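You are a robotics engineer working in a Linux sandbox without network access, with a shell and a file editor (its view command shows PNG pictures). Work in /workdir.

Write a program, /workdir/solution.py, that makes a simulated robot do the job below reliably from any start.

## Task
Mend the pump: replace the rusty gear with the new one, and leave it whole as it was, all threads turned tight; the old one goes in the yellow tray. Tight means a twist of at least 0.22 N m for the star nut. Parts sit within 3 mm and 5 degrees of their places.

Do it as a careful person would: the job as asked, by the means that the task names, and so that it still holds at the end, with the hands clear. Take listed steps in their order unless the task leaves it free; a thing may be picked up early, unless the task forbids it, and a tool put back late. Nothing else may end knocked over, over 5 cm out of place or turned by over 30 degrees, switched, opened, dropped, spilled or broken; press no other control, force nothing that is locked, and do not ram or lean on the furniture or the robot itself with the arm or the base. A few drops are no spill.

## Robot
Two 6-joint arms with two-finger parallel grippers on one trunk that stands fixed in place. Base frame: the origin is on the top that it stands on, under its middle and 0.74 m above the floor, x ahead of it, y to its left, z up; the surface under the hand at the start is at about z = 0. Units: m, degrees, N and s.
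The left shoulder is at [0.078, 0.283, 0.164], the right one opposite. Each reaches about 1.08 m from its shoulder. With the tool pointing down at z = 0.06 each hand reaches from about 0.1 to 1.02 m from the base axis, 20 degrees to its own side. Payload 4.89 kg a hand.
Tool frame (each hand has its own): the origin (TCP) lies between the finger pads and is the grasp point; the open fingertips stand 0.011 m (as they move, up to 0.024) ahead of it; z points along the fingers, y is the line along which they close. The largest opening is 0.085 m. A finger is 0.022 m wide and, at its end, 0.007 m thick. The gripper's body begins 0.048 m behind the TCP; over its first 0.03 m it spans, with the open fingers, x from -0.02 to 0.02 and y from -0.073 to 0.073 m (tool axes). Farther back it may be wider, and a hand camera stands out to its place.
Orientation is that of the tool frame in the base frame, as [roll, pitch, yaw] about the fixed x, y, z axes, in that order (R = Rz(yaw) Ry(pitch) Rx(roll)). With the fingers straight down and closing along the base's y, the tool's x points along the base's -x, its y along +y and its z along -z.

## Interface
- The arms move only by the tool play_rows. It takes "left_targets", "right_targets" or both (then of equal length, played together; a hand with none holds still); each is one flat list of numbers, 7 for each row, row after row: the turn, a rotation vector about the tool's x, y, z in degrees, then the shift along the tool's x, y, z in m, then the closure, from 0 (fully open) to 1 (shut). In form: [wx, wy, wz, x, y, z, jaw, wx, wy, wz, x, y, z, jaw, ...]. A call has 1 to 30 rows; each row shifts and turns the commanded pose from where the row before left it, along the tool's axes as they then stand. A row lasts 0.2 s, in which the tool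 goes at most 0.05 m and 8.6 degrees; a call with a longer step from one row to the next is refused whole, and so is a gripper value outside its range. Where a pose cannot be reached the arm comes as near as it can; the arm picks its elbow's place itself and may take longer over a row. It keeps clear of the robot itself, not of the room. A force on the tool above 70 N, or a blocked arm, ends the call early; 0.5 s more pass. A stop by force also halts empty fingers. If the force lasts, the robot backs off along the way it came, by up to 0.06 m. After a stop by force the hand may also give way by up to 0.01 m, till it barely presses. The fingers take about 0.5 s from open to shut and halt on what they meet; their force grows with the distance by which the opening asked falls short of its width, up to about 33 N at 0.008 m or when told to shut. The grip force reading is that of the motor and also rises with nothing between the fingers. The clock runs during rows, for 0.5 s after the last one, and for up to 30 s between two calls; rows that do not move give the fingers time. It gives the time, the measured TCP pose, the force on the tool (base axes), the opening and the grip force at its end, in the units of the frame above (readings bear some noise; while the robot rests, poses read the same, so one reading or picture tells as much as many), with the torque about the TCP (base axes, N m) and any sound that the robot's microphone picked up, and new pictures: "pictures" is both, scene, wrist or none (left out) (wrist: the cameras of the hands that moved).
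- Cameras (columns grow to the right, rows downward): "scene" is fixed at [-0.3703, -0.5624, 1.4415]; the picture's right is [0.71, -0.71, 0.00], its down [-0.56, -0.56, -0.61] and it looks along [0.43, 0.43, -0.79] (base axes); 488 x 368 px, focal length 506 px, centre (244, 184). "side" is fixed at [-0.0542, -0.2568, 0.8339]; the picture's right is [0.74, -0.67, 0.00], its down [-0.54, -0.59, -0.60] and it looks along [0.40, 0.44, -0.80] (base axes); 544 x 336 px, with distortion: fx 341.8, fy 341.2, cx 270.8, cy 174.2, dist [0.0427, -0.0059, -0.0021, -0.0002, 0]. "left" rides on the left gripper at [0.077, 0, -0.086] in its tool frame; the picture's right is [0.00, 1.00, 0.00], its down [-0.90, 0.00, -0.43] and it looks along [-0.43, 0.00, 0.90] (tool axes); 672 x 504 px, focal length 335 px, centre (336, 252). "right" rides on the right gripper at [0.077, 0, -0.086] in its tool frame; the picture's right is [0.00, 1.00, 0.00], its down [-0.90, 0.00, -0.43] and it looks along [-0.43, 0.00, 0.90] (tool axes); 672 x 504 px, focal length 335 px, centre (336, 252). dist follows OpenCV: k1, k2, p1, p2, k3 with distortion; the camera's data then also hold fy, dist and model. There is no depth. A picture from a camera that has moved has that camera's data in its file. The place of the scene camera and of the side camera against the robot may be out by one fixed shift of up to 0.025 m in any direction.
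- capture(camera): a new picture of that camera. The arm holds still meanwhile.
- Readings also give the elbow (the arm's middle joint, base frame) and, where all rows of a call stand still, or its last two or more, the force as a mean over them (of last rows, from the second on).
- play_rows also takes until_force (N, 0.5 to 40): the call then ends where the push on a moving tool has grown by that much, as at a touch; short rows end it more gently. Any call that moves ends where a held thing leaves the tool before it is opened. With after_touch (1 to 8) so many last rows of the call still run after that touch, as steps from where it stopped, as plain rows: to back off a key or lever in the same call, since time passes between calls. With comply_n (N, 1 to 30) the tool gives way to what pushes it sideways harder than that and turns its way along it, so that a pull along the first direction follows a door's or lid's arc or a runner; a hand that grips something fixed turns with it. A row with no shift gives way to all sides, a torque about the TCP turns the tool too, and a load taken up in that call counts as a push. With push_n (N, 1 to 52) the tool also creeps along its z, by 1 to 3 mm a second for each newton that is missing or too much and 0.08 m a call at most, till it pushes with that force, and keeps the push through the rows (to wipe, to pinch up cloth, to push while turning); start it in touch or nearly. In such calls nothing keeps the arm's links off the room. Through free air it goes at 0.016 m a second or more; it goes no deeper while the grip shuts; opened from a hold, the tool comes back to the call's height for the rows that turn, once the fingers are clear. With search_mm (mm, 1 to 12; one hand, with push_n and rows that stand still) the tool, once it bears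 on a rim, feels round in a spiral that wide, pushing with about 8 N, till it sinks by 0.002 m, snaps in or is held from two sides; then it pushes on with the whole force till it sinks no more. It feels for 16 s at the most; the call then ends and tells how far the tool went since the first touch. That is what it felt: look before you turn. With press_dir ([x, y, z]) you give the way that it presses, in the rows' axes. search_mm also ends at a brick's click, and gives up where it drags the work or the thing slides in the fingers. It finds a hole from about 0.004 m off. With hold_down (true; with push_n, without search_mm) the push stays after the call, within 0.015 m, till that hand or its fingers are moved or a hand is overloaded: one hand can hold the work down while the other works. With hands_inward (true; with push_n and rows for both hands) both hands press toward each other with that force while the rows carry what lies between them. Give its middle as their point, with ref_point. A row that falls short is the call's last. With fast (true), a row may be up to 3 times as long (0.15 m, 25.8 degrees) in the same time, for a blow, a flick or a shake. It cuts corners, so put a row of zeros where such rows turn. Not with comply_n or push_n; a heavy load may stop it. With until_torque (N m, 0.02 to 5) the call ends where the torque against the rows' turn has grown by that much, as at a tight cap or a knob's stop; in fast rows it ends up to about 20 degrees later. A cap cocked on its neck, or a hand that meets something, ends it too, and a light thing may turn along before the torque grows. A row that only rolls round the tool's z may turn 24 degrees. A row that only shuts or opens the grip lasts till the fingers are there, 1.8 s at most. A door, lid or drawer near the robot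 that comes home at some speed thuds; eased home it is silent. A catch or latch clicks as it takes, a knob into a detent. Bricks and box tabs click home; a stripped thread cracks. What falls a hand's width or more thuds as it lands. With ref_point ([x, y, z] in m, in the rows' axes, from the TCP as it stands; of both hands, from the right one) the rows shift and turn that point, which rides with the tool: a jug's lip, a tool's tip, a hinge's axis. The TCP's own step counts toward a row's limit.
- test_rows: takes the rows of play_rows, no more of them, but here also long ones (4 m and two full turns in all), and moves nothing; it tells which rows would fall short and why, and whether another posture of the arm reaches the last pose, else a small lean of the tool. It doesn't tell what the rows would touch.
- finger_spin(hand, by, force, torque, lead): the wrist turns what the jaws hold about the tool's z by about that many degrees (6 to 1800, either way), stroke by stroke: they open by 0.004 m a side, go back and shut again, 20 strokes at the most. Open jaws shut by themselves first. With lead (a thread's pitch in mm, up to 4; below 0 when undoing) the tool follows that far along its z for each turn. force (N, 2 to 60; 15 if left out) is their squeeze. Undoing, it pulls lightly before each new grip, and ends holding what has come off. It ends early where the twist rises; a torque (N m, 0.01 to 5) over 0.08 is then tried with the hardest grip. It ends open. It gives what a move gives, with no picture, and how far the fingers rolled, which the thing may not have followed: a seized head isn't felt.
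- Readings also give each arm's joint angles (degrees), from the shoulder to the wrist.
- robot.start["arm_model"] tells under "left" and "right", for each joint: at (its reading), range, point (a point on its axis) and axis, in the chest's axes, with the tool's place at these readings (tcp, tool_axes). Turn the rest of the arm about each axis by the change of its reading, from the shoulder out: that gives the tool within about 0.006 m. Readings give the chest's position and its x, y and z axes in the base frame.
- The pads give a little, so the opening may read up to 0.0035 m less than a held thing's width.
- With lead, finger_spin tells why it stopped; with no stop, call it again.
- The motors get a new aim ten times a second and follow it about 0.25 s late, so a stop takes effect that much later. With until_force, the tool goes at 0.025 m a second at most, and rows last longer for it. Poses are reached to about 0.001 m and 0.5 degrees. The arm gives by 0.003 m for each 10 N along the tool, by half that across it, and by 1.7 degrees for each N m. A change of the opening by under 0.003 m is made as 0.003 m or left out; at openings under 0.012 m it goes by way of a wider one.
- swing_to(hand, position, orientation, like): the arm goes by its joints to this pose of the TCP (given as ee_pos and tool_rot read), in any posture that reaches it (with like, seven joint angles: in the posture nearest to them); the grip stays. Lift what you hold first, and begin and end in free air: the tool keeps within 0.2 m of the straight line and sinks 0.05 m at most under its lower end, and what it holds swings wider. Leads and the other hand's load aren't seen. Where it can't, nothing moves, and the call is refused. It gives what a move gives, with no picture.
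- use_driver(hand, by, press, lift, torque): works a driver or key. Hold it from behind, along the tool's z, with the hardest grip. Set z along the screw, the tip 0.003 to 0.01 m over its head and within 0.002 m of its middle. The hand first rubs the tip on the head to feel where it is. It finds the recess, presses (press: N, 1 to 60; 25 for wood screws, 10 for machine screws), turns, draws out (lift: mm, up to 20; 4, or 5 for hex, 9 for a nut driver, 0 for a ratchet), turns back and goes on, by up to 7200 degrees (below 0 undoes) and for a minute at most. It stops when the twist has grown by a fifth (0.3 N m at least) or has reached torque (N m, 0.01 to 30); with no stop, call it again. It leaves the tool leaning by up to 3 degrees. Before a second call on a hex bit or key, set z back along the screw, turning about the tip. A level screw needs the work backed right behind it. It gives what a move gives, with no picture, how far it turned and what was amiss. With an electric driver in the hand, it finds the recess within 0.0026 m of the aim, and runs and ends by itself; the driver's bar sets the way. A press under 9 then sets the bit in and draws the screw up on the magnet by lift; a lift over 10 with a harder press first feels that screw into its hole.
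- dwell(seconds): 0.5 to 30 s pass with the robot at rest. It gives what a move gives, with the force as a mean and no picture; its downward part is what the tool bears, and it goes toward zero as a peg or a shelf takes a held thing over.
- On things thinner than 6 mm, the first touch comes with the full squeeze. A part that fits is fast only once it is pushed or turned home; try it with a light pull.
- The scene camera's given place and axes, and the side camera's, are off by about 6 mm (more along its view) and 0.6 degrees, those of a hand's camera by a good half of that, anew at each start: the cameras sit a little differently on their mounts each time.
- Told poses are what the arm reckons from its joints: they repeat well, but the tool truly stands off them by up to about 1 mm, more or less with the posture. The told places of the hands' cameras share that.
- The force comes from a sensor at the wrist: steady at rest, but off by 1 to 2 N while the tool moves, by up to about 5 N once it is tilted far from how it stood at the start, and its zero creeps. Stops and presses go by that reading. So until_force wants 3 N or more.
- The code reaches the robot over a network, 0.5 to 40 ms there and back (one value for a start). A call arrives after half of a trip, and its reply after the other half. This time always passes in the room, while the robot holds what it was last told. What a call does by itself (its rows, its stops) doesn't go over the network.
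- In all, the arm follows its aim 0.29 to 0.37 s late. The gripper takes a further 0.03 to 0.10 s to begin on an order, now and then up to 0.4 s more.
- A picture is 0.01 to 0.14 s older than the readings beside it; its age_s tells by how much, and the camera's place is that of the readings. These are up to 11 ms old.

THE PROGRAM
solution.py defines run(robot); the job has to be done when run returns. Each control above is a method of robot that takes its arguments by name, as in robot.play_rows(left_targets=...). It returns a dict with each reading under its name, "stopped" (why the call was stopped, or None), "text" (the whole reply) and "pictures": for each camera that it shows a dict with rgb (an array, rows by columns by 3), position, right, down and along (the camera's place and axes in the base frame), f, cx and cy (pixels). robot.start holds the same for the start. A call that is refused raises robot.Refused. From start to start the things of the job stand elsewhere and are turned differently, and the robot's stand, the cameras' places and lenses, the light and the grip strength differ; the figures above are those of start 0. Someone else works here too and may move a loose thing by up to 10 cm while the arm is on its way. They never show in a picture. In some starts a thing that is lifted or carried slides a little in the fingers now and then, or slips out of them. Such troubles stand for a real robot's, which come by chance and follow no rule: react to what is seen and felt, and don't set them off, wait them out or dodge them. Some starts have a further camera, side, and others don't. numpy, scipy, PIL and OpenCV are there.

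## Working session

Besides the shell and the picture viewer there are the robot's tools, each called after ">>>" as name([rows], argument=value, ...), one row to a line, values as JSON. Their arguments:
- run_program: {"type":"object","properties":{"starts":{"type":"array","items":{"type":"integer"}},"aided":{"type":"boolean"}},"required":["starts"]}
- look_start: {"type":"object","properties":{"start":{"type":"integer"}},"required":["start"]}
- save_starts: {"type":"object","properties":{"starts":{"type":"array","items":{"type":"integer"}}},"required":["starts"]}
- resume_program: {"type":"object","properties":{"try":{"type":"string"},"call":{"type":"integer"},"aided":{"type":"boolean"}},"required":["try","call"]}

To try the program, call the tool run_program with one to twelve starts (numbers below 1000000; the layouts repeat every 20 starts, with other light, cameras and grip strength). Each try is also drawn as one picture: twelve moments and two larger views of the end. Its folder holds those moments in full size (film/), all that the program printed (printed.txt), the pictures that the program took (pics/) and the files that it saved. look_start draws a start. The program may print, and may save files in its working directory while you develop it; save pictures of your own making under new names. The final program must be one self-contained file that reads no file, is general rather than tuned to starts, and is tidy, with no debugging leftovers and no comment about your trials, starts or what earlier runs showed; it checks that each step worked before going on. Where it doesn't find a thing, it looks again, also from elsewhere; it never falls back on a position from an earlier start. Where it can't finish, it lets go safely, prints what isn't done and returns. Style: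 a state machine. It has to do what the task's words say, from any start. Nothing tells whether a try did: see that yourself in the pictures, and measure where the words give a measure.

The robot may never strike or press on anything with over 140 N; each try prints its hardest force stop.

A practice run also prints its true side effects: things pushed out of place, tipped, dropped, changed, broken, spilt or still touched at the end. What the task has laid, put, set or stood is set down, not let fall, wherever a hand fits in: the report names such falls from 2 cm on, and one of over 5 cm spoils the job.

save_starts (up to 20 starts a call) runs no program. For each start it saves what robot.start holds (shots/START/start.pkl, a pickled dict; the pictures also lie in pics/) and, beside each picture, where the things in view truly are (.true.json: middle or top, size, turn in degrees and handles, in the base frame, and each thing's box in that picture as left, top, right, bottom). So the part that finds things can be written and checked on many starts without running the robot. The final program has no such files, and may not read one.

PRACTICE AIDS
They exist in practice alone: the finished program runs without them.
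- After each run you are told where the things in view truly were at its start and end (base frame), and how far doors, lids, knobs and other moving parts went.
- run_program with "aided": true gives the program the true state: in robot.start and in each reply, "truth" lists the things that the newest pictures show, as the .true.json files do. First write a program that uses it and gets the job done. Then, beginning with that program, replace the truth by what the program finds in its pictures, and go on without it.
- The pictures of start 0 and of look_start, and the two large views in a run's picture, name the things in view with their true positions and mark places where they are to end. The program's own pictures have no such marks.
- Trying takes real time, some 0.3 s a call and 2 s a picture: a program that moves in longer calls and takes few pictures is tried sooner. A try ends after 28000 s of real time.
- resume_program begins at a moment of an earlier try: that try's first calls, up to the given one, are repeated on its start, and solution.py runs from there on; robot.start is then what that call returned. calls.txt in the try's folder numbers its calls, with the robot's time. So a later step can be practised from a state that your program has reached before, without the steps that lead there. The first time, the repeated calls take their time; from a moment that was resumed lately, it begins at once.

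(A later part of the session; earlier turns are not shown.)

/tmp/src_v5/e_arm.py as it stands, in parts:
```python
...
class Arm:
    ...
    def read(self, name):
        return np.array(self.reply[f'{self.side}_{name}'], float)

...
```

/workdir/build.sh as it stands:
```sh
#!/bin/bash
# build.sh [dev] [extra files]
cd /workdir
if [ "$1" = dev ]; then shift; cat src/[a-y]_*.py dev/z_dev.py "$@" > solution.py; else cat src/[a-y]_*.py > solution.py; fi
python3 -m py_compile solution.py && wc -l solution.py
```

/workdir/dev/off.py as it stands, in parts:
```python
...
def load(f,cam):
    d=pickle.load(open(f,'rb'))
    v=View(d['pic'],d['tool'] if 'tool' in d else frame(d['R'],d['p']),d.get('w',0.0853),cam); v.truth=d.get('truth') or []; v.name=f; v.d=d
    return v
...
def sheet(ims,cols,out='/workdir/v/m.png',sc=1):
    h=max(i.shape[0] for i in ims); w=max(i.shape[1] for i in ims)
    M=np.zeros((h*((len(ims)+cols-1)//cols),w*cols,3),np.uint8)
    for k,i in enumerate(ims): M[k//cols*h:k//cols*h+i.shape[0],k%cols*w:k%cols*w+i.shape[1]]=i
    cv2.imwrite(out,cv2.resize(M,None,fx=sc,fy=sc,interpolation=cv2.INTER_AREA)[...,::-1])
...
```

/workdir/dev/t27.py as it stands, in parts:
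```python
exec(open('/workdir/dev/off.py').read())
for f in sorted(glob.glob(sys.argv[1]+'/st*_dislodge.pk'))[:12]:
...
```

View /workdir/runs/043_start63/film.png

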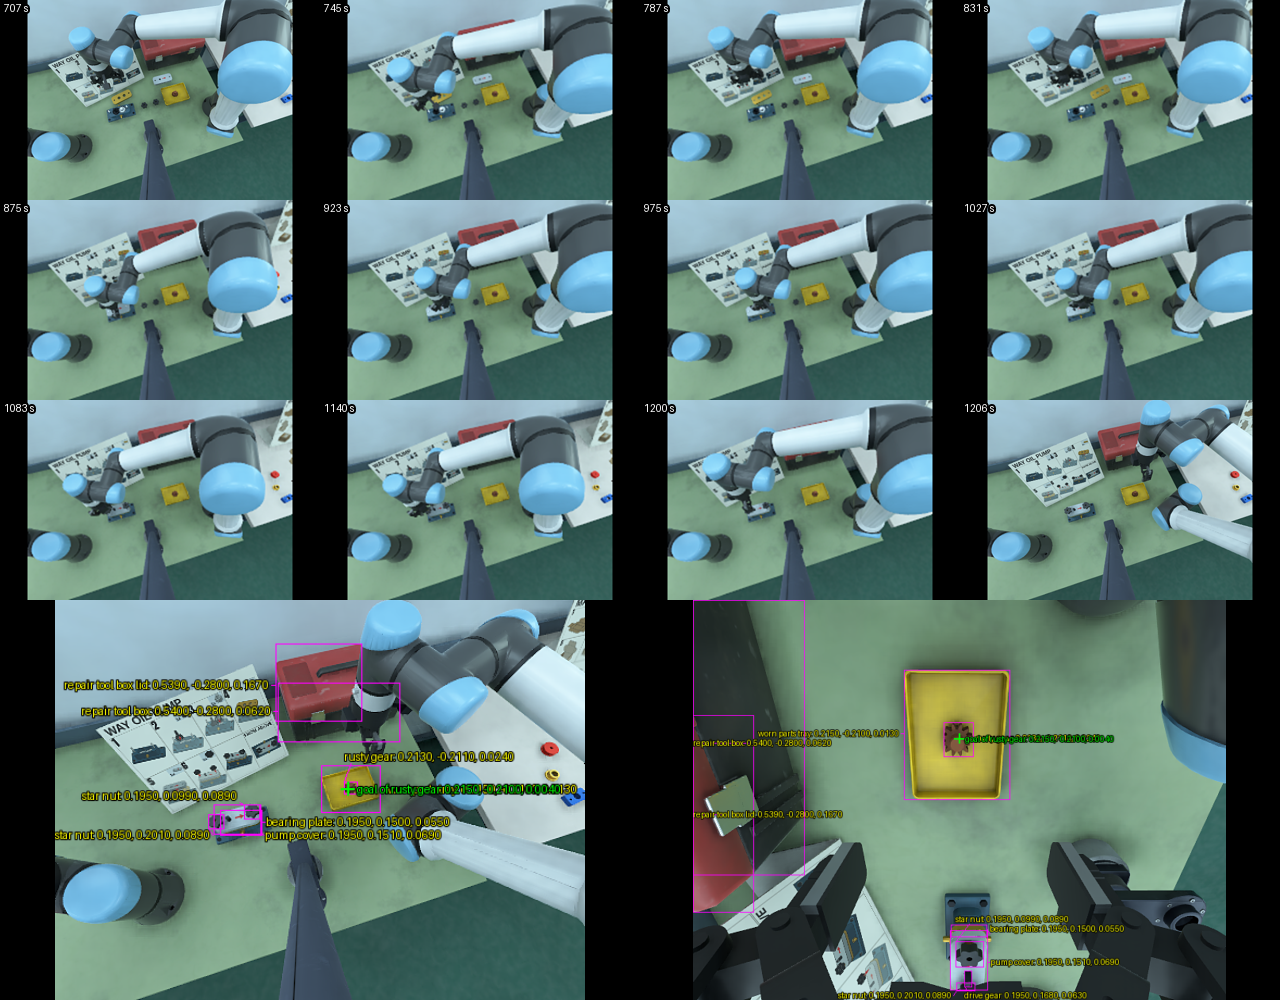

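```bash
cd /workdir; ls runs/038_start127/film; cat > /tmp/e4.py <<'E'
exec(open('/workdir/dev/off.py').read())
ims=[]
for r in sorted(glob.glob('runs/03[78]_*')):
    fs=sorted(glob.glob(r+'/film/*.png'))
    fs=[f for f in fs if 'right' not in f and 'left' not in f and 'end' not in f]
    a,b=[cv2.imread(f,0) for f in (fs[0],fs[11])]
    im=np.dstack([a,b,b]); cv2.putText(im,r[5:],(5,20),0,0.7,(255,255,0),2); ims.append(im)
print(fs, a.shape)
sheet(ims,6,sc=1800/6/a.shape[1])
E
python3 /tmp/e4.py
```

```text
00_0s.png
01_50s.png
02_84s.png
03_124s.png
04_177s.png
05_222s.png
06_312s.png
07_387s.png
08_562s.png
09_774s.png
10_862s.png
11_995s.png
['runs/038_start129/film/00_0s.png', 'runs/038_start129/film/01_27s.png', 'runs/038_start129/film/02_83s.png', 'runs/038_start129/film/03_110s.png', 'runs/038_start129/film/04_137s.png', 'runs/038_start129/film/05_195s.png', 'runs/038_start129/film/06_246s.png', 'runs/038_start129/film/07_341s.png', 'runs/038_start129/film/08_426s.png', 'runs/038_start129/film/09_528s.png', 'runs/038_start129/film/10_744s.png', 'runs/038_start129/film/11_817s.png'] (400, 640)
```

View /workdir/v/m.png

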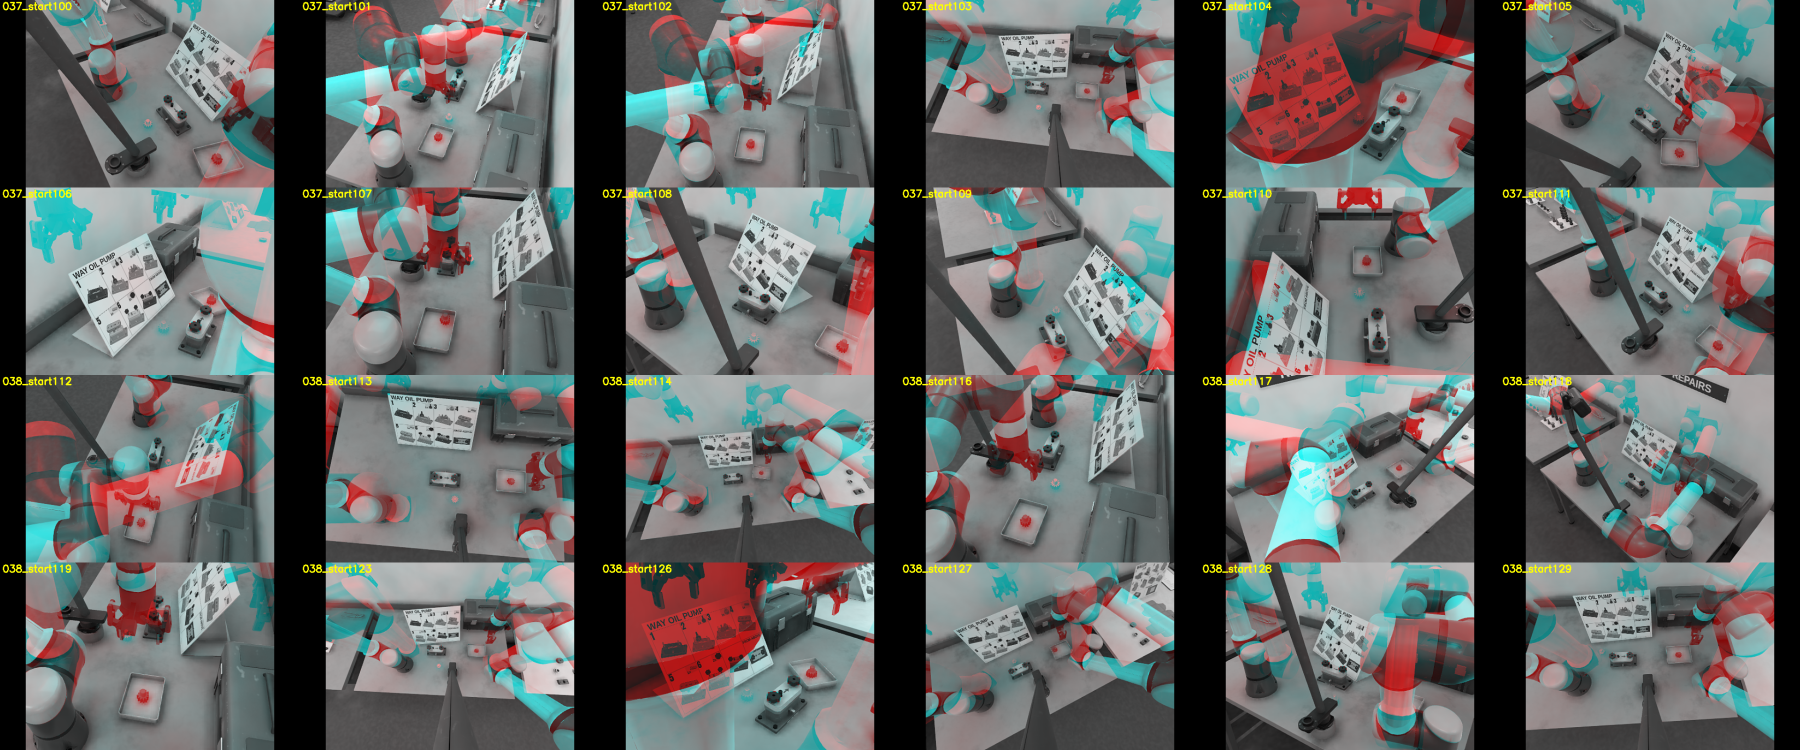

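```bash
cd /workdir; ./build.sh; cp -r src /tmp/src_v6; awk 'length>120' solution.py | wc -l; python3 -m pyflakes solution.py 2>&1 | head; grep -n -i "truth\|pickle\|open(\|debug\|todo\|start [0-9]\|trial\|earlier\|imwrite" solution.py; grep -n "#" solution.py | grep -v "# ---"; grep -n "print(" solution.py
python3 - <<'E'
import ast,re
s=open('/workdir/solution.py').read(); t=ast.parse(s)
names=set()
for n in ast.walk(t):
    if isinstance(n,(ast.FunctionDef,ast.ClassDef)): names.add(n.name)
    elif isinstance(n,ast.Name) and isinstance(n.ctx,ast.Store): names.add(n.id)
    elif isinstance(n,ast.Attribute) and isinstance(n.ctx,ast.Store): names.add(n.attr)
print('used once:',[n for n in names if len(re.findall(r'\b'+n+r'\b',s))<2])
E
```

```text
1760 solution.py
0
python3.13: No module named pyflakes
877:# Across a width, at any multiple of `flats` degrees, with the pads down to a height above the part's foot
878:# and, if they come from its side, a depth past its axis.
957:        for post, _ in self.posts:  # the arm itself keeps its wrist off the robot's body
1126:        print(f'{state.__name__}: {trouble}')
1749:        print('The pump is mended and the rusty gear is in the tray.')
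1754:        print('Not done: ' + ', '.join(undone))
used once: []
```

>>> run_program(starts=[140,141,142,143,144,145,146,147,148,149,150,151], aided=false)

```text
start 140: the program ran to its end; ended at 785 s after 424 calls; force stops 0; side effects: none; picture: runs/044_start140/film.png
truly, at the start (base frame, m): drive gear middle [0.245, 0.118, 0.063], turned -90.0 degrees; new gear middle [0.128, 0.132, 0.02], turned -24.0 degrees; bearing plate middle [0.245, 0.1, 0.055], turned -90.0 degrees; pump cover middle [0.245, 0.1, 0.069], turned -90.0 degrees; star nut middle [0.245, 0.151, 0.089], turned -90.0 degrees; star nut middle [0.245, 0.049, 0.089], turned -90.0 degrees; yellow tray top [0.272, -0.151, 0.004], turned 163.0 degrees; leaflet middle [0.499, 0.195, 0.133], turned -95.0 degrees; repair tool box lid middle [0.589, -0.33, 0.167], turned to -0.0 degrees (shut 0.0, open 105.0); repair tool box middle [0.59, -0.33, 0.062], turned -90.0 degrees; worn parts tray middle [0.272, -0.151, 0.013], turned 163.0 degrees
truly, at the end (base frame, m): drive gear middle [0.245, 0.118, 0.063], turned -90.0 degrees; bearing plate middle [0.245, 0.1, 0.055], turned -90.0 degrees; pump cover middle [0.245, 0.1, 0.069], turned -90.0 degrees; star nut middle [0.245, 0.151, 0.089], turned -123.0 degrees; star nut middle [0.245, 0.049, 0.089], turned -120.0 degrees; rusty gear middle [0.27, -0.152, 0.024], turned -75.0 degrees; yellow tray top [0.272, -0.151, 0.004], turned 163.0 degrees; worn parts tray middle [0.272, -0.151, 0.013], turned 163.0 degrees; repair tool box lid middle [0.589, -0.33, 0.167], turned to -0.0 degrees (shut 0.0, open 105.0); repair tool box middle [0.59, -0.33, 0.062], turned -90.0 degrees
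truly, parts that move: repair tool box lid turns from 0 (shut) to 105 (open) degrees: -0 at the start, -0 to -0 on the way, -0 at the end
The pump is mended and the rusty gear is in the tray.

start 141: the program ran to its end; ended at 820 s after 481 calls; force stops 0; side effects: none; picture: runs/044_start141/film.png
truly, at the start (base frame, m): drive gear middle [0.145, 0.168, 0.063], turned -90.0 degrees; new gear middle [0.175, -0.064, 0.02], turned 48.0 degrees; bearing plate middle [0.145, 0.15, 0.055], turned -90.0 degrees; pump cover middle [0.145, 0.15, 0.069], turned -90.0 degrees; star nut middle [0.145, 0.201, 0.089], turned -90.0 degrees; star nut middle [0.145, 0.099, 0.089], turned -90.0 degrees; repair tool box lid middle [0.489, -0.28, 0.167], turned to -0.0 degrees (shut 0.0, open 105.0); leaflet middle [0.388, 0.226, 0.133], turned -91.0 degrees; repair tool box middle [0.49, -0.28, 0.062], turned -90.0 degrees
truly, at the end (base frame, m): drive gear middle [0.145, 0.168, 0.063], turned -90.0 degrees; bearing plate middle [0.144, 0.15, 0.055], turned -90.0 degrees; pump cover middle [0.145, 0.15, 0.069], turned -90.0 degrees; star nut middle [0.145, 0.201, 0.089], turned -121.0 degrees; star nut middle [0.145, 0.099, 0.089], turned 59.0 degrees; rusty gear middle [0.163, -0.189, 0.024], turned -75.0 degrees; yellow tray top [0.165, -0.21, 0.004], turned -90.0 degrees; worn parts tray middle [0.165, -0.21, 0.013], turned -90.0 degrees; repair tool box lid middle [0.489, -0.28, 0.167], turned to -0.0 degrees (shut 0.0, open 105.0); repair tool box middle [0.49, -0.28, 0.062], turned -90.0 degrees
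truly, parts that move: repair tool box lid turns from 0 (shut) to 105 (open) degrees: -0 at the start, -0 to -0 on the way, -0 at the end
The pump is mended and the rusty gear is in the tray.

start 142: the program ran to its end; ended at 1327 s after 973 calls; force stops 0; side effects: none; picture: runs/044_start142/film.png
truly, at the start (base frame, m): new gear middle [0.05, 0.134, 0.02], turned 25.0 degrees; bearing plate middle [0.195, 0.15, 0.055], turned -90.0 degrees; pump cover middle [0.195, 0.15, 0.069], turned -90.0 degrees; star nut middle [0.195, 0.201, 0.089], turned -90.0 degrees; star nut middle [0.195, 0.099, 0.089], turned -90.0 degrees; yellow tray top [0.215, -0.21, 0.004], turned -90.0 degrees; repair tool box lid middle [0.539, -0.28, 0.167], turned to -0.0 degrees (shut 0.0, open 105.0); leaflet middle [0.436, 0.271, 0.133], turned -98.0 degrees; repair tool box middle [0.54, -0.28, 0.062], turned -90.0 degrees
truly, at the end (base frame, m): drive gear middle [0.195, 0.168, 0.063], turned -90.0 degrees; bearing plate middle [0.195, 0.15, 0.055], turned -90.0 degrees; pump cover middle [0.195, 0.15, 0.069], turned -90.0 degrees; star nut middle [0.195, 0.201, 0.089], turned 57.0 degrees; star nut middle [0.195, 0.099, 0.089], turned 60.0 degrees; rusty gear middle [0.215, -0.21, 0.024], turned -75.0 degrees; yellow tray top [0.215, -0.21, 0.004], turned -90.0 degrees; worn parts tray middle [0.215, -0.21, 0.013], turned -90.0 degrees; repair tool box lid middle [0.539, -0.28, 0.167], turned to -0.0 degrees (shut 0.0, open 105.0); repair tool box middle [0.54, -0.28, 0.062], turned -90.0 degrees
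truly, parts that move: repair tool box lid turns from 0 (shut) to 105 (open) degrees: -0 at the start, -0 to -0 on the way, -0 at the end
fit: the new gear slipped out of the fingers
grasp: the new gear is no longer where it was
fit: the new gear slipped out of the fingers
fit: the new gear slipped out of the fingers
recover: the new gear slipped out of the fingers
The pump is mended and the rusty gear is in the tray.

start 143: the program ran to its end; ended at 852 s after 460 calls; force stops 0; side effects: none; picture: runs/044_start143/film.png
truly, at the start (base frame, m): drive gear middle [0.195, 0.168, 0.063], turned -90.0 degrees; new gear middle [0.059, 0.118, 0.02], turned -6.0 degrees; bearing plate middle [0.195, 0.15, 0.055], turned -90.0 degrees; pump cover middle [0.195, 0.15, 0.069], turned -90.0 degrees; star nut middle [0.195, 0.201, 0.089], turned -90.0 degrees; star nut middle [0.195, 0.099, 0.089], turned -90.0 degrees; yellow tray top [0.215, -0.21, 0.004], turned -90.0 degrees; repair tool box lid middle [0.539, -0.28, 0.167], turned to -0.0 degrees (shut 0.0, open 105.0); repair tool box middle [0.54, -0.28, 0.062], turned -90.0 degrees; worn parts tray middle [0.215, -0.21, 0.013], turned -90.0 degrees
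truly, at the end (base frame, m): drive gear middle [0.195, 0.168, 0.063], turned -89.0 degrees; new gear middle [0.195, 0.132, 0.05], turned -45.0 degrees; bearing plate middle [0.195, 0.151, 0.055], turned -90.0 degrees; pump cover middle [0.195, 0.151, 0.069], turned -90.0 degrees; star nut middle [0.195, 0.201, 0.089], turned 64.0 degrees; star nut middle [0.195, 0.099, 0.089], turned 63.0 degrees; rusty gear middle [0.214, -0.211, 0.024], turned -75.0 degrees; yellow tray top [0.215, -0.21, 0.004], turned -90.0 degrees; worn parts tray middle [0.215, -0.21, 0.013], turned -90.0 degrees; repair tool box lid middle [0.539, -0.28, 0.167], turned to -0.0 degrees (shut 0.0, open 105.0); repair tool box middle [0.54, -0.28, 0.062], turned -90.0 degrees; leaflet middle [0.379, 0.161, 0.133], turned -82.0 degrees
truly, parts that move: repair tool box lid turns from 0 (shut) to 105 (open) degrees: -0 at the start, -0 to -0 on the way, -0 at the end
grasp: the rear star nut is no longer where it was
The pump is mended and the rusty gear is in the tray.

start 144: the program ran to its end; ended at 783 s after 425 calls; force stops 0; side effects: none; picture: runs/044_start144/film.png
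truly, at the start (base frame, m): drive gear middle [0.245, 0.118, 0.063], turned -90.0 degrees; new gear middle [0.368, 0.074, 0.02], turned -41.0 degrees; bearing plate middle [0.245, 0.1, 0.055], turned -90.0 degrees; pump cover middle [0.245, 0.1, 0.069], turned -90.0 degrees; star nut middle [0.245, 0.151, 0.089], turned -90.0 degrees; star nut middle [0.245, 0.049, 0.089], turned -90.0 degrees; yellow tray top [0.301, -0.129, 0.004], turned -82.0 degrees; leaflet middle [0.525, 0.19, 0.133], turned -92.0 degrees; repair tool box lid middle [0.589, -0.33, 0.167], turned to -0.0 degrees (shut 0.0, open 105.0); repair tool box middle [0.59, -0.33, 0.062], turned -90.0 degrees; worn parts tray middle [0.301, -0.129, 0.013], turned -82.0 degrees
truly, at the end (base frame, m): drive gear middle [0.245, 0.118, 0.063], turned -91.0 degrees; new gear middle [0.245, 0.082, 0.05], turned 15.0 degrees; bearing plate middle [0.245, 0.1, 0.055], turned -90.0 degrees; pump cover middle [0.245, 0.1, 0.069], turned -90.0 degrees; star nut middle [0.245, 0.151, 0.089], turned -118.0 degrees; star nut middle [0.245, 0.049, 0.089], turned -124.0 degrees; rusty gear middle [0.301, -0.132, 0.024], turned -75.0 degrees; yellow tray top [0.301, -0.129, 0.004], turned -81.0 degrees; worn parts tray middle [0.301, -0.129, 0.013], turned -81.0 degrees; repair tool box lid middle [0.589, -0.33, 0.167], turned to -0.0 degrees (shut 0.0, open 105.0); repair tool box middle [0.59, -0.33, 0.062], turned -90.0 degrees; leaflet middle [0.525, 0.19, 0.133], turned -92.0 degrees
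truly, parts that move: repair tool box lid turns from 0 (shut) to 105 (open) degrees: -0 at the start, -0 to -0 on the way, -0 at the end
The pump is mended and the rusty gear is in the tray.

start 145: the simulator could not run this start; take another

start 146: the program ran to its end; ended at 816 s after 437 calls; force stops 0; side effects: none; picture: runs/044_start146/film.png
truly, at the start (base frame, m): drive gear middle [0.295, 0.118, 0.063], turned -90.0 degrees; new gear middle [0.421, 0.122, 0.02], turned -130.0 degrees; bearing plate middle [0.295, 0.1, 0.055], turned -90.0 degrees; pump cover middle [0.295, 0.1, 0.069], turned -90.0 degrees; star nut middle [0.295, 0.151, 0.089], turned -90.0 degrees; star nut middle [0.295, 0.049, 0.089], turned -90.0 degrees; yellow tray top [0.325, -0.129, 0.004], turned -32.0 degrees; repair tool box lid middle [0.639, -0.33, 0.167], turned to -0.0 degrees (shut 0.0, open 105.0); leaflet middle [0.585, 0.107, 0.133], turned -93.0 degrees; repair tool box middle [0.64, -0.33, 0.062], turned -90.0 degrees; worn parts tray middle [0.325, -0.129, 0.013], turned -32.0 degrees
truly, at the end (base frame, m): drive gear middle [0.295, 0.118, 0.063], turned -91.0 degrees; new gear middle [0.295, 0.082, 0.05], turned -135.0 degrees; bearing plate middle [0.295, 0.101, 0.055], turned -90.0 degrees; pump cover middle [0.295, 0.1, 0.069], turned -90.0 degrees; star nut middle [0.295, 0.151, 0.089], turned 57.0 degrees; star nut middle [0.295, 0.049, 0.089], turned 59.0 degrees; rusty gear middle [0.323, -0.129, 0.024], turned -75.0 degrees; yellow tray top [0.325, -0.129, 0.004], turned -32.0 degrees; worn parts tray middle [0.325, -0.129, 0.013], turned -32.0 degrees; repair tool box lid middle [0.639, -0.33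, 0.167], turned to -0.0 degrees (shut 0.0, open 105.0); leaflet middle [0.585, 0.107, 0.133], turned -93.0 degrees; repair tool box middle [0.64, -0.33, 0.062], turned -90.0 degrees
truly, parts that move: repair tool box lid turns from 0 (shut) to 105 (open) degrees: -0 at the start, -0 to -0 on the way, -0 at the end
The pump is mended and the rusty gear is in the tray.

start 147: the program ran to its end; ended at 874 s after 469 calls; force stops 0; side effects: none; picture: runs/044_start147/film.png
truly, at the start (base frame, m): drive gear middle [0.145, 0.118, 0.063], turned -90.0 degrees; new gear middle [0.237, 0.123, 0.02], turned -62.0 degrees; bearing plate middle [0.145, 0.1, 0.055], turned -90.0 degrees; pump cover middle [0.145, 0.1, 0.069], turned -90.0 degrees; star nut middle [0.145, 0.151, 0.089], turned -90.0 degrees; star nut middle [0.145, 0.049, 0.089], turned -90.0 degrees; yellow tray top [0.165, -0.26, 0.004], turned -90.0 degrees; leaflet middle [0.436, 0.135, 0.133], turned -86.0 degrees; repair tool box lid middle [0.489, -0.33, 0.167], turned to -0.0 degrees (shut 0.0, open 105.0); repair tool box middle [0.49, -0.33, 0.062], turned -90.0 degrees
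truly, at the end (base frame, m): drive gear middle [0.145, 0.118, 0.063], turned -91.0 degrees; bearing plate middle [0.145, 0.1, 0.055], turned -90.0 degrees; pump cover middle [0.145, 0.101, 0.069], turned -90.0 degrees; star nut middle [0.145, 0.151, 0.089], turned 0.0 degrees; star nut middle [0.145, 0.049, 0.089], turned 59.0 degrees; rusty gear middle [0.188, -0.217, 0.024], turned -75.0 degrees; yellow tray top [0.165, -0.26, 0.004], turned -90.0 degrees; worn parts tray middle [0.165, -0.26, 0.013], turned -90.0 degrees; repair tool box lid middle [0.489, -0.33, 0.167], turned to -0.0 degrees (shut 0.0, open 105.0); repair tool box middle [0.49, -0.33, 0.062], turned -90.0 degrees
truly, parts that move: repair tool box lid turns from 0 (shut) to 105 (open) degrees: -0 at the start, -0 to -0 on the way, -0 at the end
fit: the cover slipped out of the fingers
The pump is mended and the rusty gear is in the tray.

start 148: the program ran to its end; ended at 813 s after 474 calls; force stops 0; side effects: none; picture: runs/044_start148/film.png
truly, at the start (base frame, m): drive gear middle [0.295, 0.168, 0.063], turned -90.0 degrees; new gear middle [0.163, 0.058, 0.02], turned -17.0 degrees; bearing plate middle [0.295, 0.15, 0.055], turned -90.0 degrees; pump cover middle [0.295, 0.15, 0.069], turned -90.0 degrees; star nut middle [0.295, 0.201, 0.089], turned -90.0 degrees; star nut middle [0.295, 0.099, 0.089], turned -90.0 degrees; yellow tray top [0.315, -0.21, 0.004], turned -90.0 degrees; repair tool box lid middle [0.639, -0.28, 0.167], turned to -0.0 degrees (shut 0.0, open 105.0); leaflet middle [0.506, 0.219, 0.133], turned -110.0 degrees; repair tool box middle [0.64, -0.28, 0.062], turned -90.0 degrees; worn parts tray middle [0.315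, -0.21, 0.013], turned -90.0 degrees
truly, at the end (base frame, m): drive gear middle [0.295, 0.168, 0.063], turned -89.0 degrees; new gear middle [0.295, 0.132, 0.05], turned -15.0 degrees; bearing plate middle [0.295, 0.15, 0.055], turned -90.0 degrees; pump cover middle [0.295, 0.15, 0.069], turned -90.0 degrees; star nut middle [0.295, 0.201, 0.089], turned 63.0 degrees; star nut middle [0.295, 0.099, 0.089], turned 53.0 degrees; rusty gear middle [0.315, -0.209, 0.024], turned -75.0 degrees; yellow tray top [0.315, -0.21, 0.004], turned -90.0 degrees; worn parts tray middle [0.315, -0.21, 0.013], turned -90.0 degrees; repair tool box lid middle [0.639, -0.28, 0.167], turned to -0.0 degrees (shut 0.0, open 105.0); repair tool box middle [0.64, -0.28, 0.062], turned -90.0 degrees
truly, parts that move: repair tool box lid turns from 0 (shut) to 105 (open) degrees: -0 at the start, -0 to -0 on the way, -0 at the end
The pump is mended and the rusty gear is in the tray.

start 149: the program ran to its end; ended at 837 s after 480 calls; force stops 0; side effects: none; picture: runs/044_start149/film.png
truly, at the start (base frame, m): drive gear middle [0.195, 0.168, 0.063], turned -90.0 degrees; new gear middle [0.261, 0.291, 0.02], turned -74.0 degrees; bearing plate middle [0.195, 0.15, 0.055], turned -90.0 degrees; pump cover middle [0.195, 0.15, 0.069], turned -90.0 degrees; star nut middle [0.195, 0.201, 0.089], turned -90.0 degrees; star nut middle [0.195, 0.099, 0.089], turned -90.0 degrees; yellow tray top [0.215, -0.21, 0.004], turned -90.0 degrees; leaflet middle [0.444, 0.171, 0.133], turned -86.0 degrees; repair tool box lid middle [0.539, -0.28, 0.167], turned to -0.0 degrees (shut 0.0, open 105.0); repair tool box middle [0.54, -0.28, 0.062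], turned -90.0 degrees; worn parts tray middle [0.215, -0.21, 0.013], turned -90.0 degrees
truly, at the end (base frame, m): drive gear middle [0.195, 0.168, 0.063], turned -90.0 degrees; new gear middle [0.195, 0.132, 0.05], turned -45.0 degrees; bearing plate middle [0.195, 0.15, 0.055], turned -90.0 degrees; pump cover middle [0.195, 0.15, 0.069], turned -90.0 degrees; star nut middle [0.195, 0.201, 0.089], turned -119.0 degrees; star nut middle [0.195, 0.099, 0.089], turned 61.0 degrees; rusty gear middle [0.214, -0.21, 0.024], turned -75.0 degrees; yellow tray top [0.215, -0.21, 0.004], turned -90.0 degrees; worn parts tray middle [0.215, -0.21, 0.013], turned -90.0 degrees; repair tool box lid middle [0.539, -0.28, 0.167], turned to -0.0 degrees (shut 0.0, open 105.0); repair tool box middle [0.54, -0.28, 0.062], turned -90.0 degrees
truly, parts that move: repair tool box lid turns from 0 (shut) to 105 (open) degrees: -0 at the start, -0 to -0 on the way, -0 at the end
grasp: the new gear is no longer where it was
The pump is mended and the rusty gear is in the tray.

start 150: the program ran to its end; ended at 831 s after 478 calls; force stops 0; side effects: none; picture: runs/044_start150/film.png
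truly, at the start (base frame, m): drive gear middle [0.195, 0.068, 0.063], turned -90.0 degrees; new gear middle [0.25, -0.141, 0.02], turned -119.0 degrees; bearing plate middle [0.195, 0.05, 0.055], turned -90.0 degrees; pump cover middle [0.195, 0.05, 0.069], turned -90.0 degrees; star nut middle [0.195, 0.101, 0.089], turned -90.0 degrees; star nut middle [0.195, -0.001, 0.089], turned -90.0 degrees; yellow tray top [0.215, -0.31, 0.004], turned -90.0 degrees; repair tool box lid middle [0.539, -0.38, 0.167], turned to -0.0 degrees (shut 0.0, open 105.0); leaflet middle [0.457, 0.101, 0.133], turned -89.0 degrees; repair tool box middle [0.54, -0.38, 0.062], turned -90.0 degrees; worn parts tray middle [0.215, -0.31, 0.013], turned -90.0 degrees
truly, at the end (base frame, m): drive gear middle [0.195, 0.068, 0.063], turned -90.0 degrees; new gear middle [0.195, 0.032, 0.05], turned -105.0 degrees; bearing plate middle [0.195, 0.049, 0.055], turned -90.0 degrees; pump cover middle [0.195, 0.05, 0.069], turned -90.0 degrees; star nut middle [0.195, 0.101, 0.089], turned -120.0 degrees; star nut middle [0.195, -0.001, 0.089], turned 55.0 degrees; rusty gear middle [0.216, -0.309, 0.024], turned -81.0 degrees; yellow tray top [0.215, -0.31, 0.004], turned -90.0 degrees; worn parts tray middle [0.215, -0.31, 0.013], turned -90.0 degrees; repair tool box lid middle [0.539, -0.38, 0.167], turned to -0.0 degrees (shut 0.0, open 105.0); repair tool box middle [0.54, -0.38, 0.062], turned -90.0 degrees
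truly, parts that move: repair tool box lid turns from 0 (shut) to 105 (open) degrees: -0 at the start, -0 to -0 on the way, -0 at the end
fit: the bearing plate slipped out of the fingers
The pump is mended and the rusty gear is in the tray.

start 151: the program ran to its end; ended at 794 s after 430 calls; force stops 0; side effects: none; picture: runs/044_start151/film.png
truly, at the start (base frame, m): drive gear middle [0.195, 0.168, 0.063], turned -90.0 degrees; new gear middle [0.269, 0.005, 0.02], turned -179.0 degrees; bearing plate middle [0.195, 0.15, 0.055], turned -90.0 degrees; pump cover middle [0.195, 0.15, 0.069], turned -90.0 degrees; star nut middle [0.195, 0.201, 0.089], turned -90.0 degrees; star nut middle [0.195, 0.099, 0.089], turned -90.0 degrees; yellow tray top [0.215, -0.21, 0.004], turned -90.0 degrees; leaflet middle [0.455, 0.206, 0.133], turned -100.0 degrees; repair tool box lid middle [0.539, -0.28, 0.167], turned to -0.0 degrees (shut 0.0, open 105.0); repair tool box middle [0.54, -0.28, 0.062], turned -90.0 degrees; worn parts tray middle [0.215, -0.21, 0.013], turned -90.0 degrees
truly, at the end (base frame, m): drive gear middle [0.195, 0.168, 0.063], turned -92.0 degrees; new gear middle [0.195, 0.132, 0.05], turned -165.0 degrees; bearing plate middle [0.195, 0.15, 0.055], turned -90.0 degrees; pump cover middle [0.195, 0.15, 0.069], turned -90.0 degrees; star nut middle [0.195, 0.201, 0.089], turned 59.0 degrees; star nut middle [0.195, 0.099, 0.089], turned -121.0 degrees; rusty gear middle [0.214, -0.211, 0.024], turned -75.0 degrees; yellow tray top [0.215, -0.21, 0.004], turned -90.0 degrees; worn parts tray middle [0.215, -0.21, 0.013], turned -90.0 degrees; repair tool box lid middle [0.539, -0.28, 0.167], turned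 to -0.0 degrees (shut 0.0, open 105.0); repair tool box middle [0.54, -0.28, 0.062], turned -90.0 degrees
truly, parts that move: repair tool box lid turns from 0 (shut) to 105 (open) degrees: -0 at the start, -0 to -0 on the way, -0 at the end
The pump is mended and the rusty gear is in the tray.
```

View /workdir/runs/044_start142/film.png

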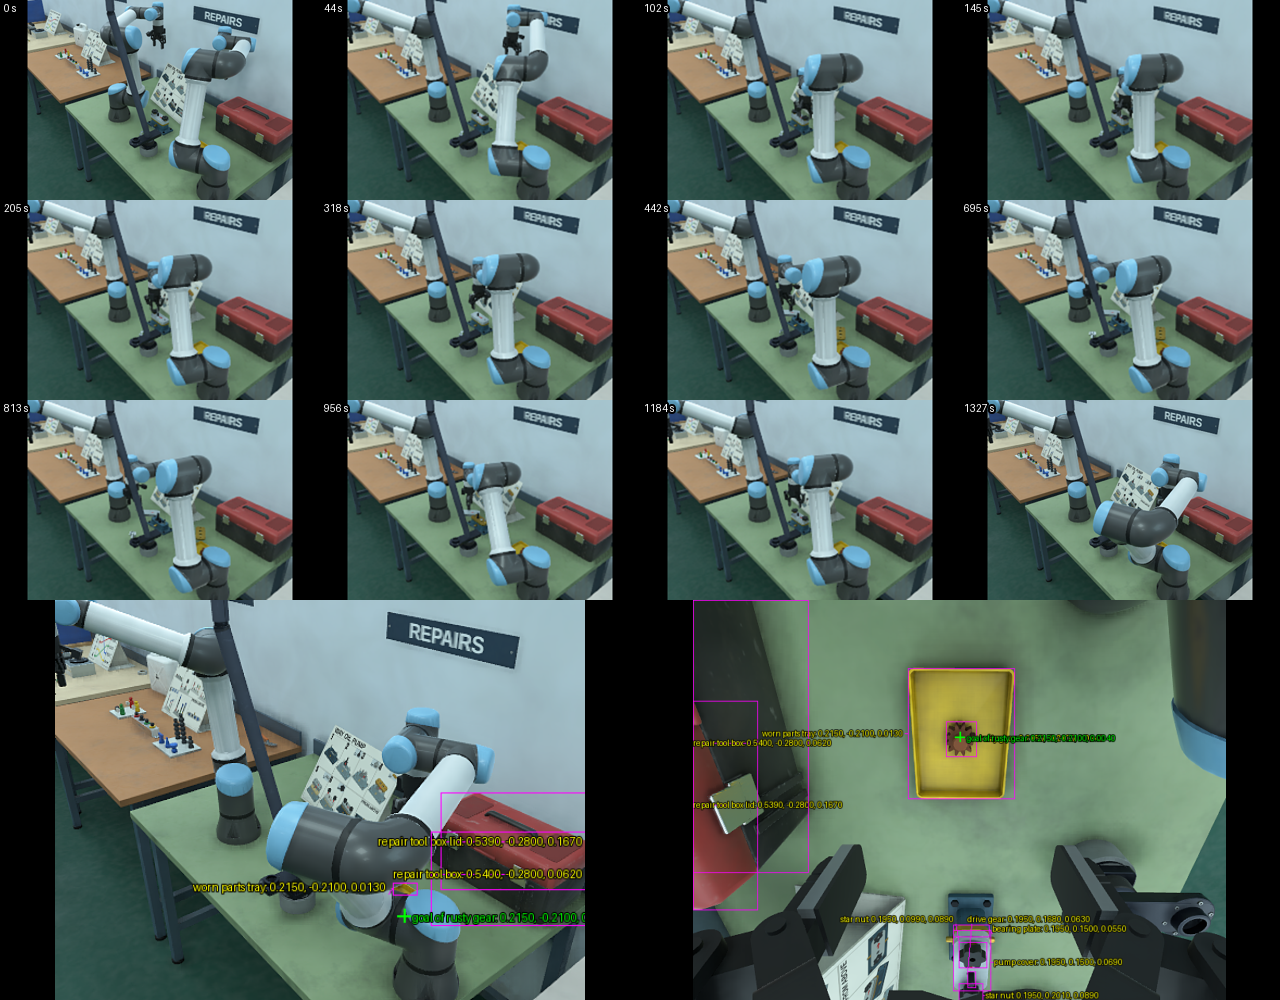

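```bash
cd /workdir; ls runs/044_start142 runs/044_start142/pics | head -20; ls runs/044_start142/pics | wc -l; awk '{print $4}' runs/044_start142/calls.txt | sort | uniq -c; grep -n "stop\|left" runs/044_start142/calls.txt | head -20; sed -n 300,304p runs/044_start142/calls.txt
```

```text
runs/044_start142:
calls.txt
film
film.png
pics
printed.txt
solution.py

runs/044_start142/pics:
000_left.json
000_left.png
000_right.json
000_right.png
000_scene.json
000_scene.png
000_side.json
000_side.png
007_right.json
007_right.png
011_right.json
264
    128 capture
    453 play_rows
    392 test_rows
300 516.3 s test_rows
301 516.3 s test_rows
302 516.4 s test_rows
303 516.6 s test_rows
304 516.6 s test_rows
```

```bash
cd /workdir; cat > /tmp/e5.py <<'E'
exec(open('/workdir/dev/off.py').read())
fs=sorted(glob.glob(sys.argv[1]+'/pics/*_right.png'))
a,b=int(sys.argv[2]),int(sys.argv[3])
ims=[]
for f in fs:
    n=int(os.path.basename(f)[:3])
    if a<=n<=b:
        im=cv2.imread(f)[...,::-1][60:470,106:566].copy(); cv2.putText(im,str(n),(5,40),0,1.4,(255,255,0),3); ims.append(im)
print(len(ims)); sheet(ims,10,sc=0.42)
E
python3 /tmp/e5.py runs/044_start142 205 770
```

```text
71
```

View /workdir/v/m.png

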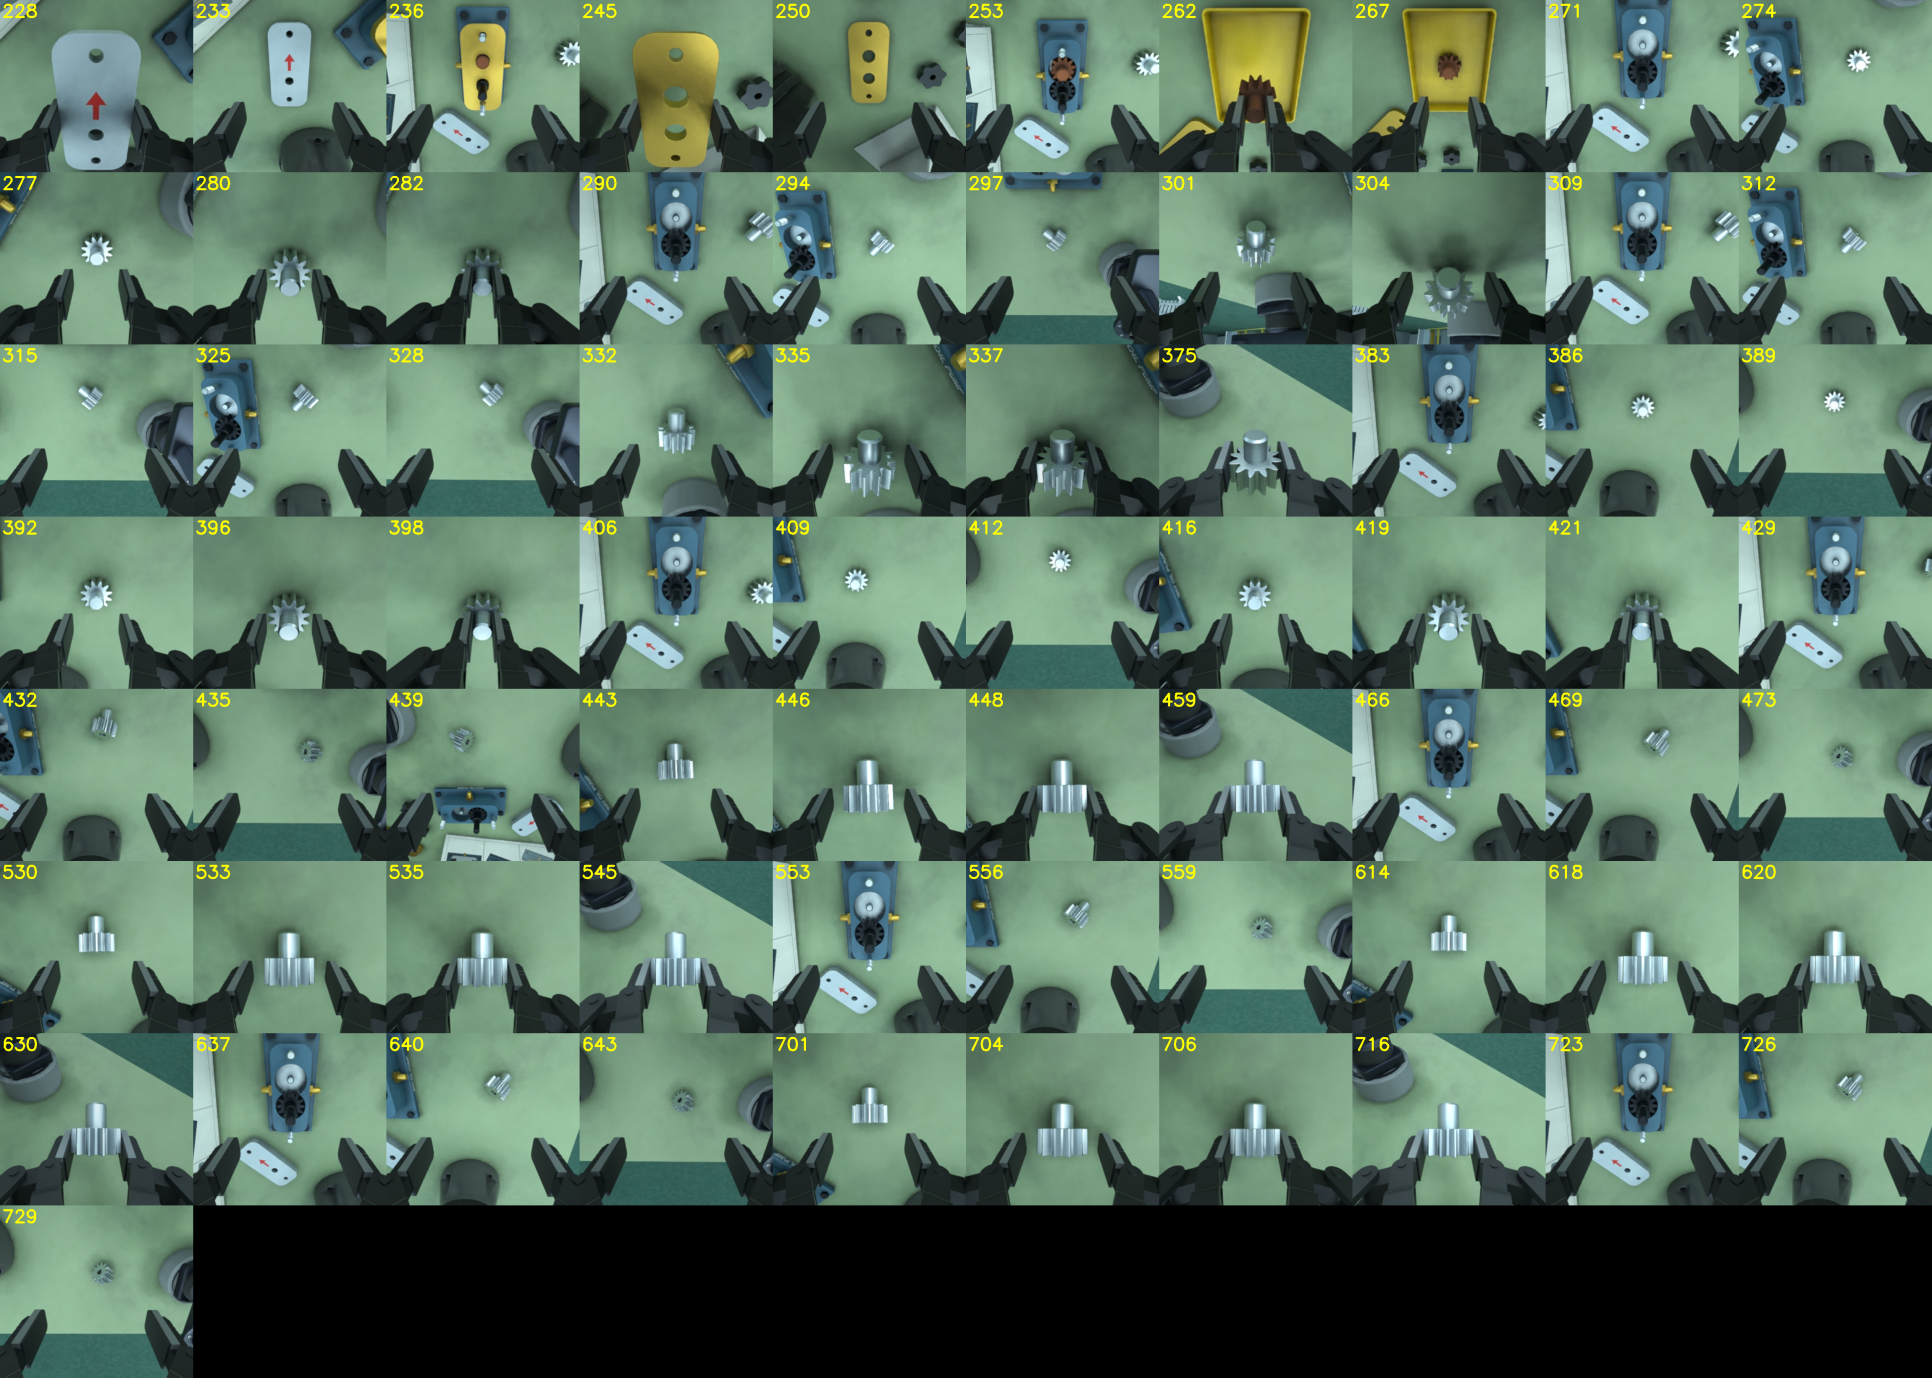

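```bash
cd /workdir; python3 /tmp/e5.py runs/044_start142 726 830; python3 - <<'E'
import json,glob,numpy as np
for n in (446,459,533,545,618,630,704,716):
    d=json.load(open('/workdir/runs/044_start142/pics/%03d_right.json'%n))
    r,dn,a=(np.array(d[k]) for k in ('right','down','along'))
    z=-0.43*dn+0.9*a; x=-0.9*dn-0.43*a; tcp=np.array(d['position'])-0.077*x+0.086*z
    print(n,tcp.round(3),'tool z',z.round(2),'lean %.0f'%np.degrees(np.arccos(-z[2]/np.linalg.norm(z))))
E
grep -n "fit', 'new gear" runs/037_start102/log.txt | head; ls runs/037_start102/*fit.pk runs/037_start107/*fit.pk
```

```text
16
446 [0.039 0.148 0.033] tool z [ 0.04 -0.05 -0.99] lean 4
459 [0.033 0.196 0.084] tool z [-0.6  -0.6  -0.53] lean 58
533 [0.008 0.173 0.033] tool z [ 0.01 -0.03 -1.  ] lean 2
545 [0.032 0.195 0.084] tool z [-0.6  -0.6  -0.53] lean 58
618 [0.011 0.173 0.034] tool z [-0.04 -0.02 -1.  ] lean 2
630 [0.033 0.197 0.083] tool z [-0.6  -0.6  -0.53] lean 58
704 [0.01  0.173 0.033] tool z [ 0.   -0.03 -1.  ] lean 2
716 [0.033 0.197 0.083] tool z [-0.6  -0.6  -0.53] lean 58
277:== read_teeth ('fit', 'new gear')  clock 386 real 629 cpu 47 call 248
280:== find ('fit', 'new gear')  clock 390 real 634 cpu 47 call 251
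285:== reach ('fit', 'new gear')  clock 392 real 638 cpu 47 call 254
287:== grasp ('fit', 'new gear')  clock 396 real 644 cpu 49 call 256
297:== lift ('fit', 'new gear')  clock 402 real 655 cpu 49 call 262
298:== fit ('fit', 'new gear')  clock 402 real 655 cpu 49 call 262
runs/037_start102/st262_fit.pk
runs/037_start102/st282_fit.pk
runs/037_start102/st301_fit.pk
runs/037_start107/st231_fit.pk
runs/037_start107/st250_fit.pk
runs/037_start107/st277_fit.pk
```

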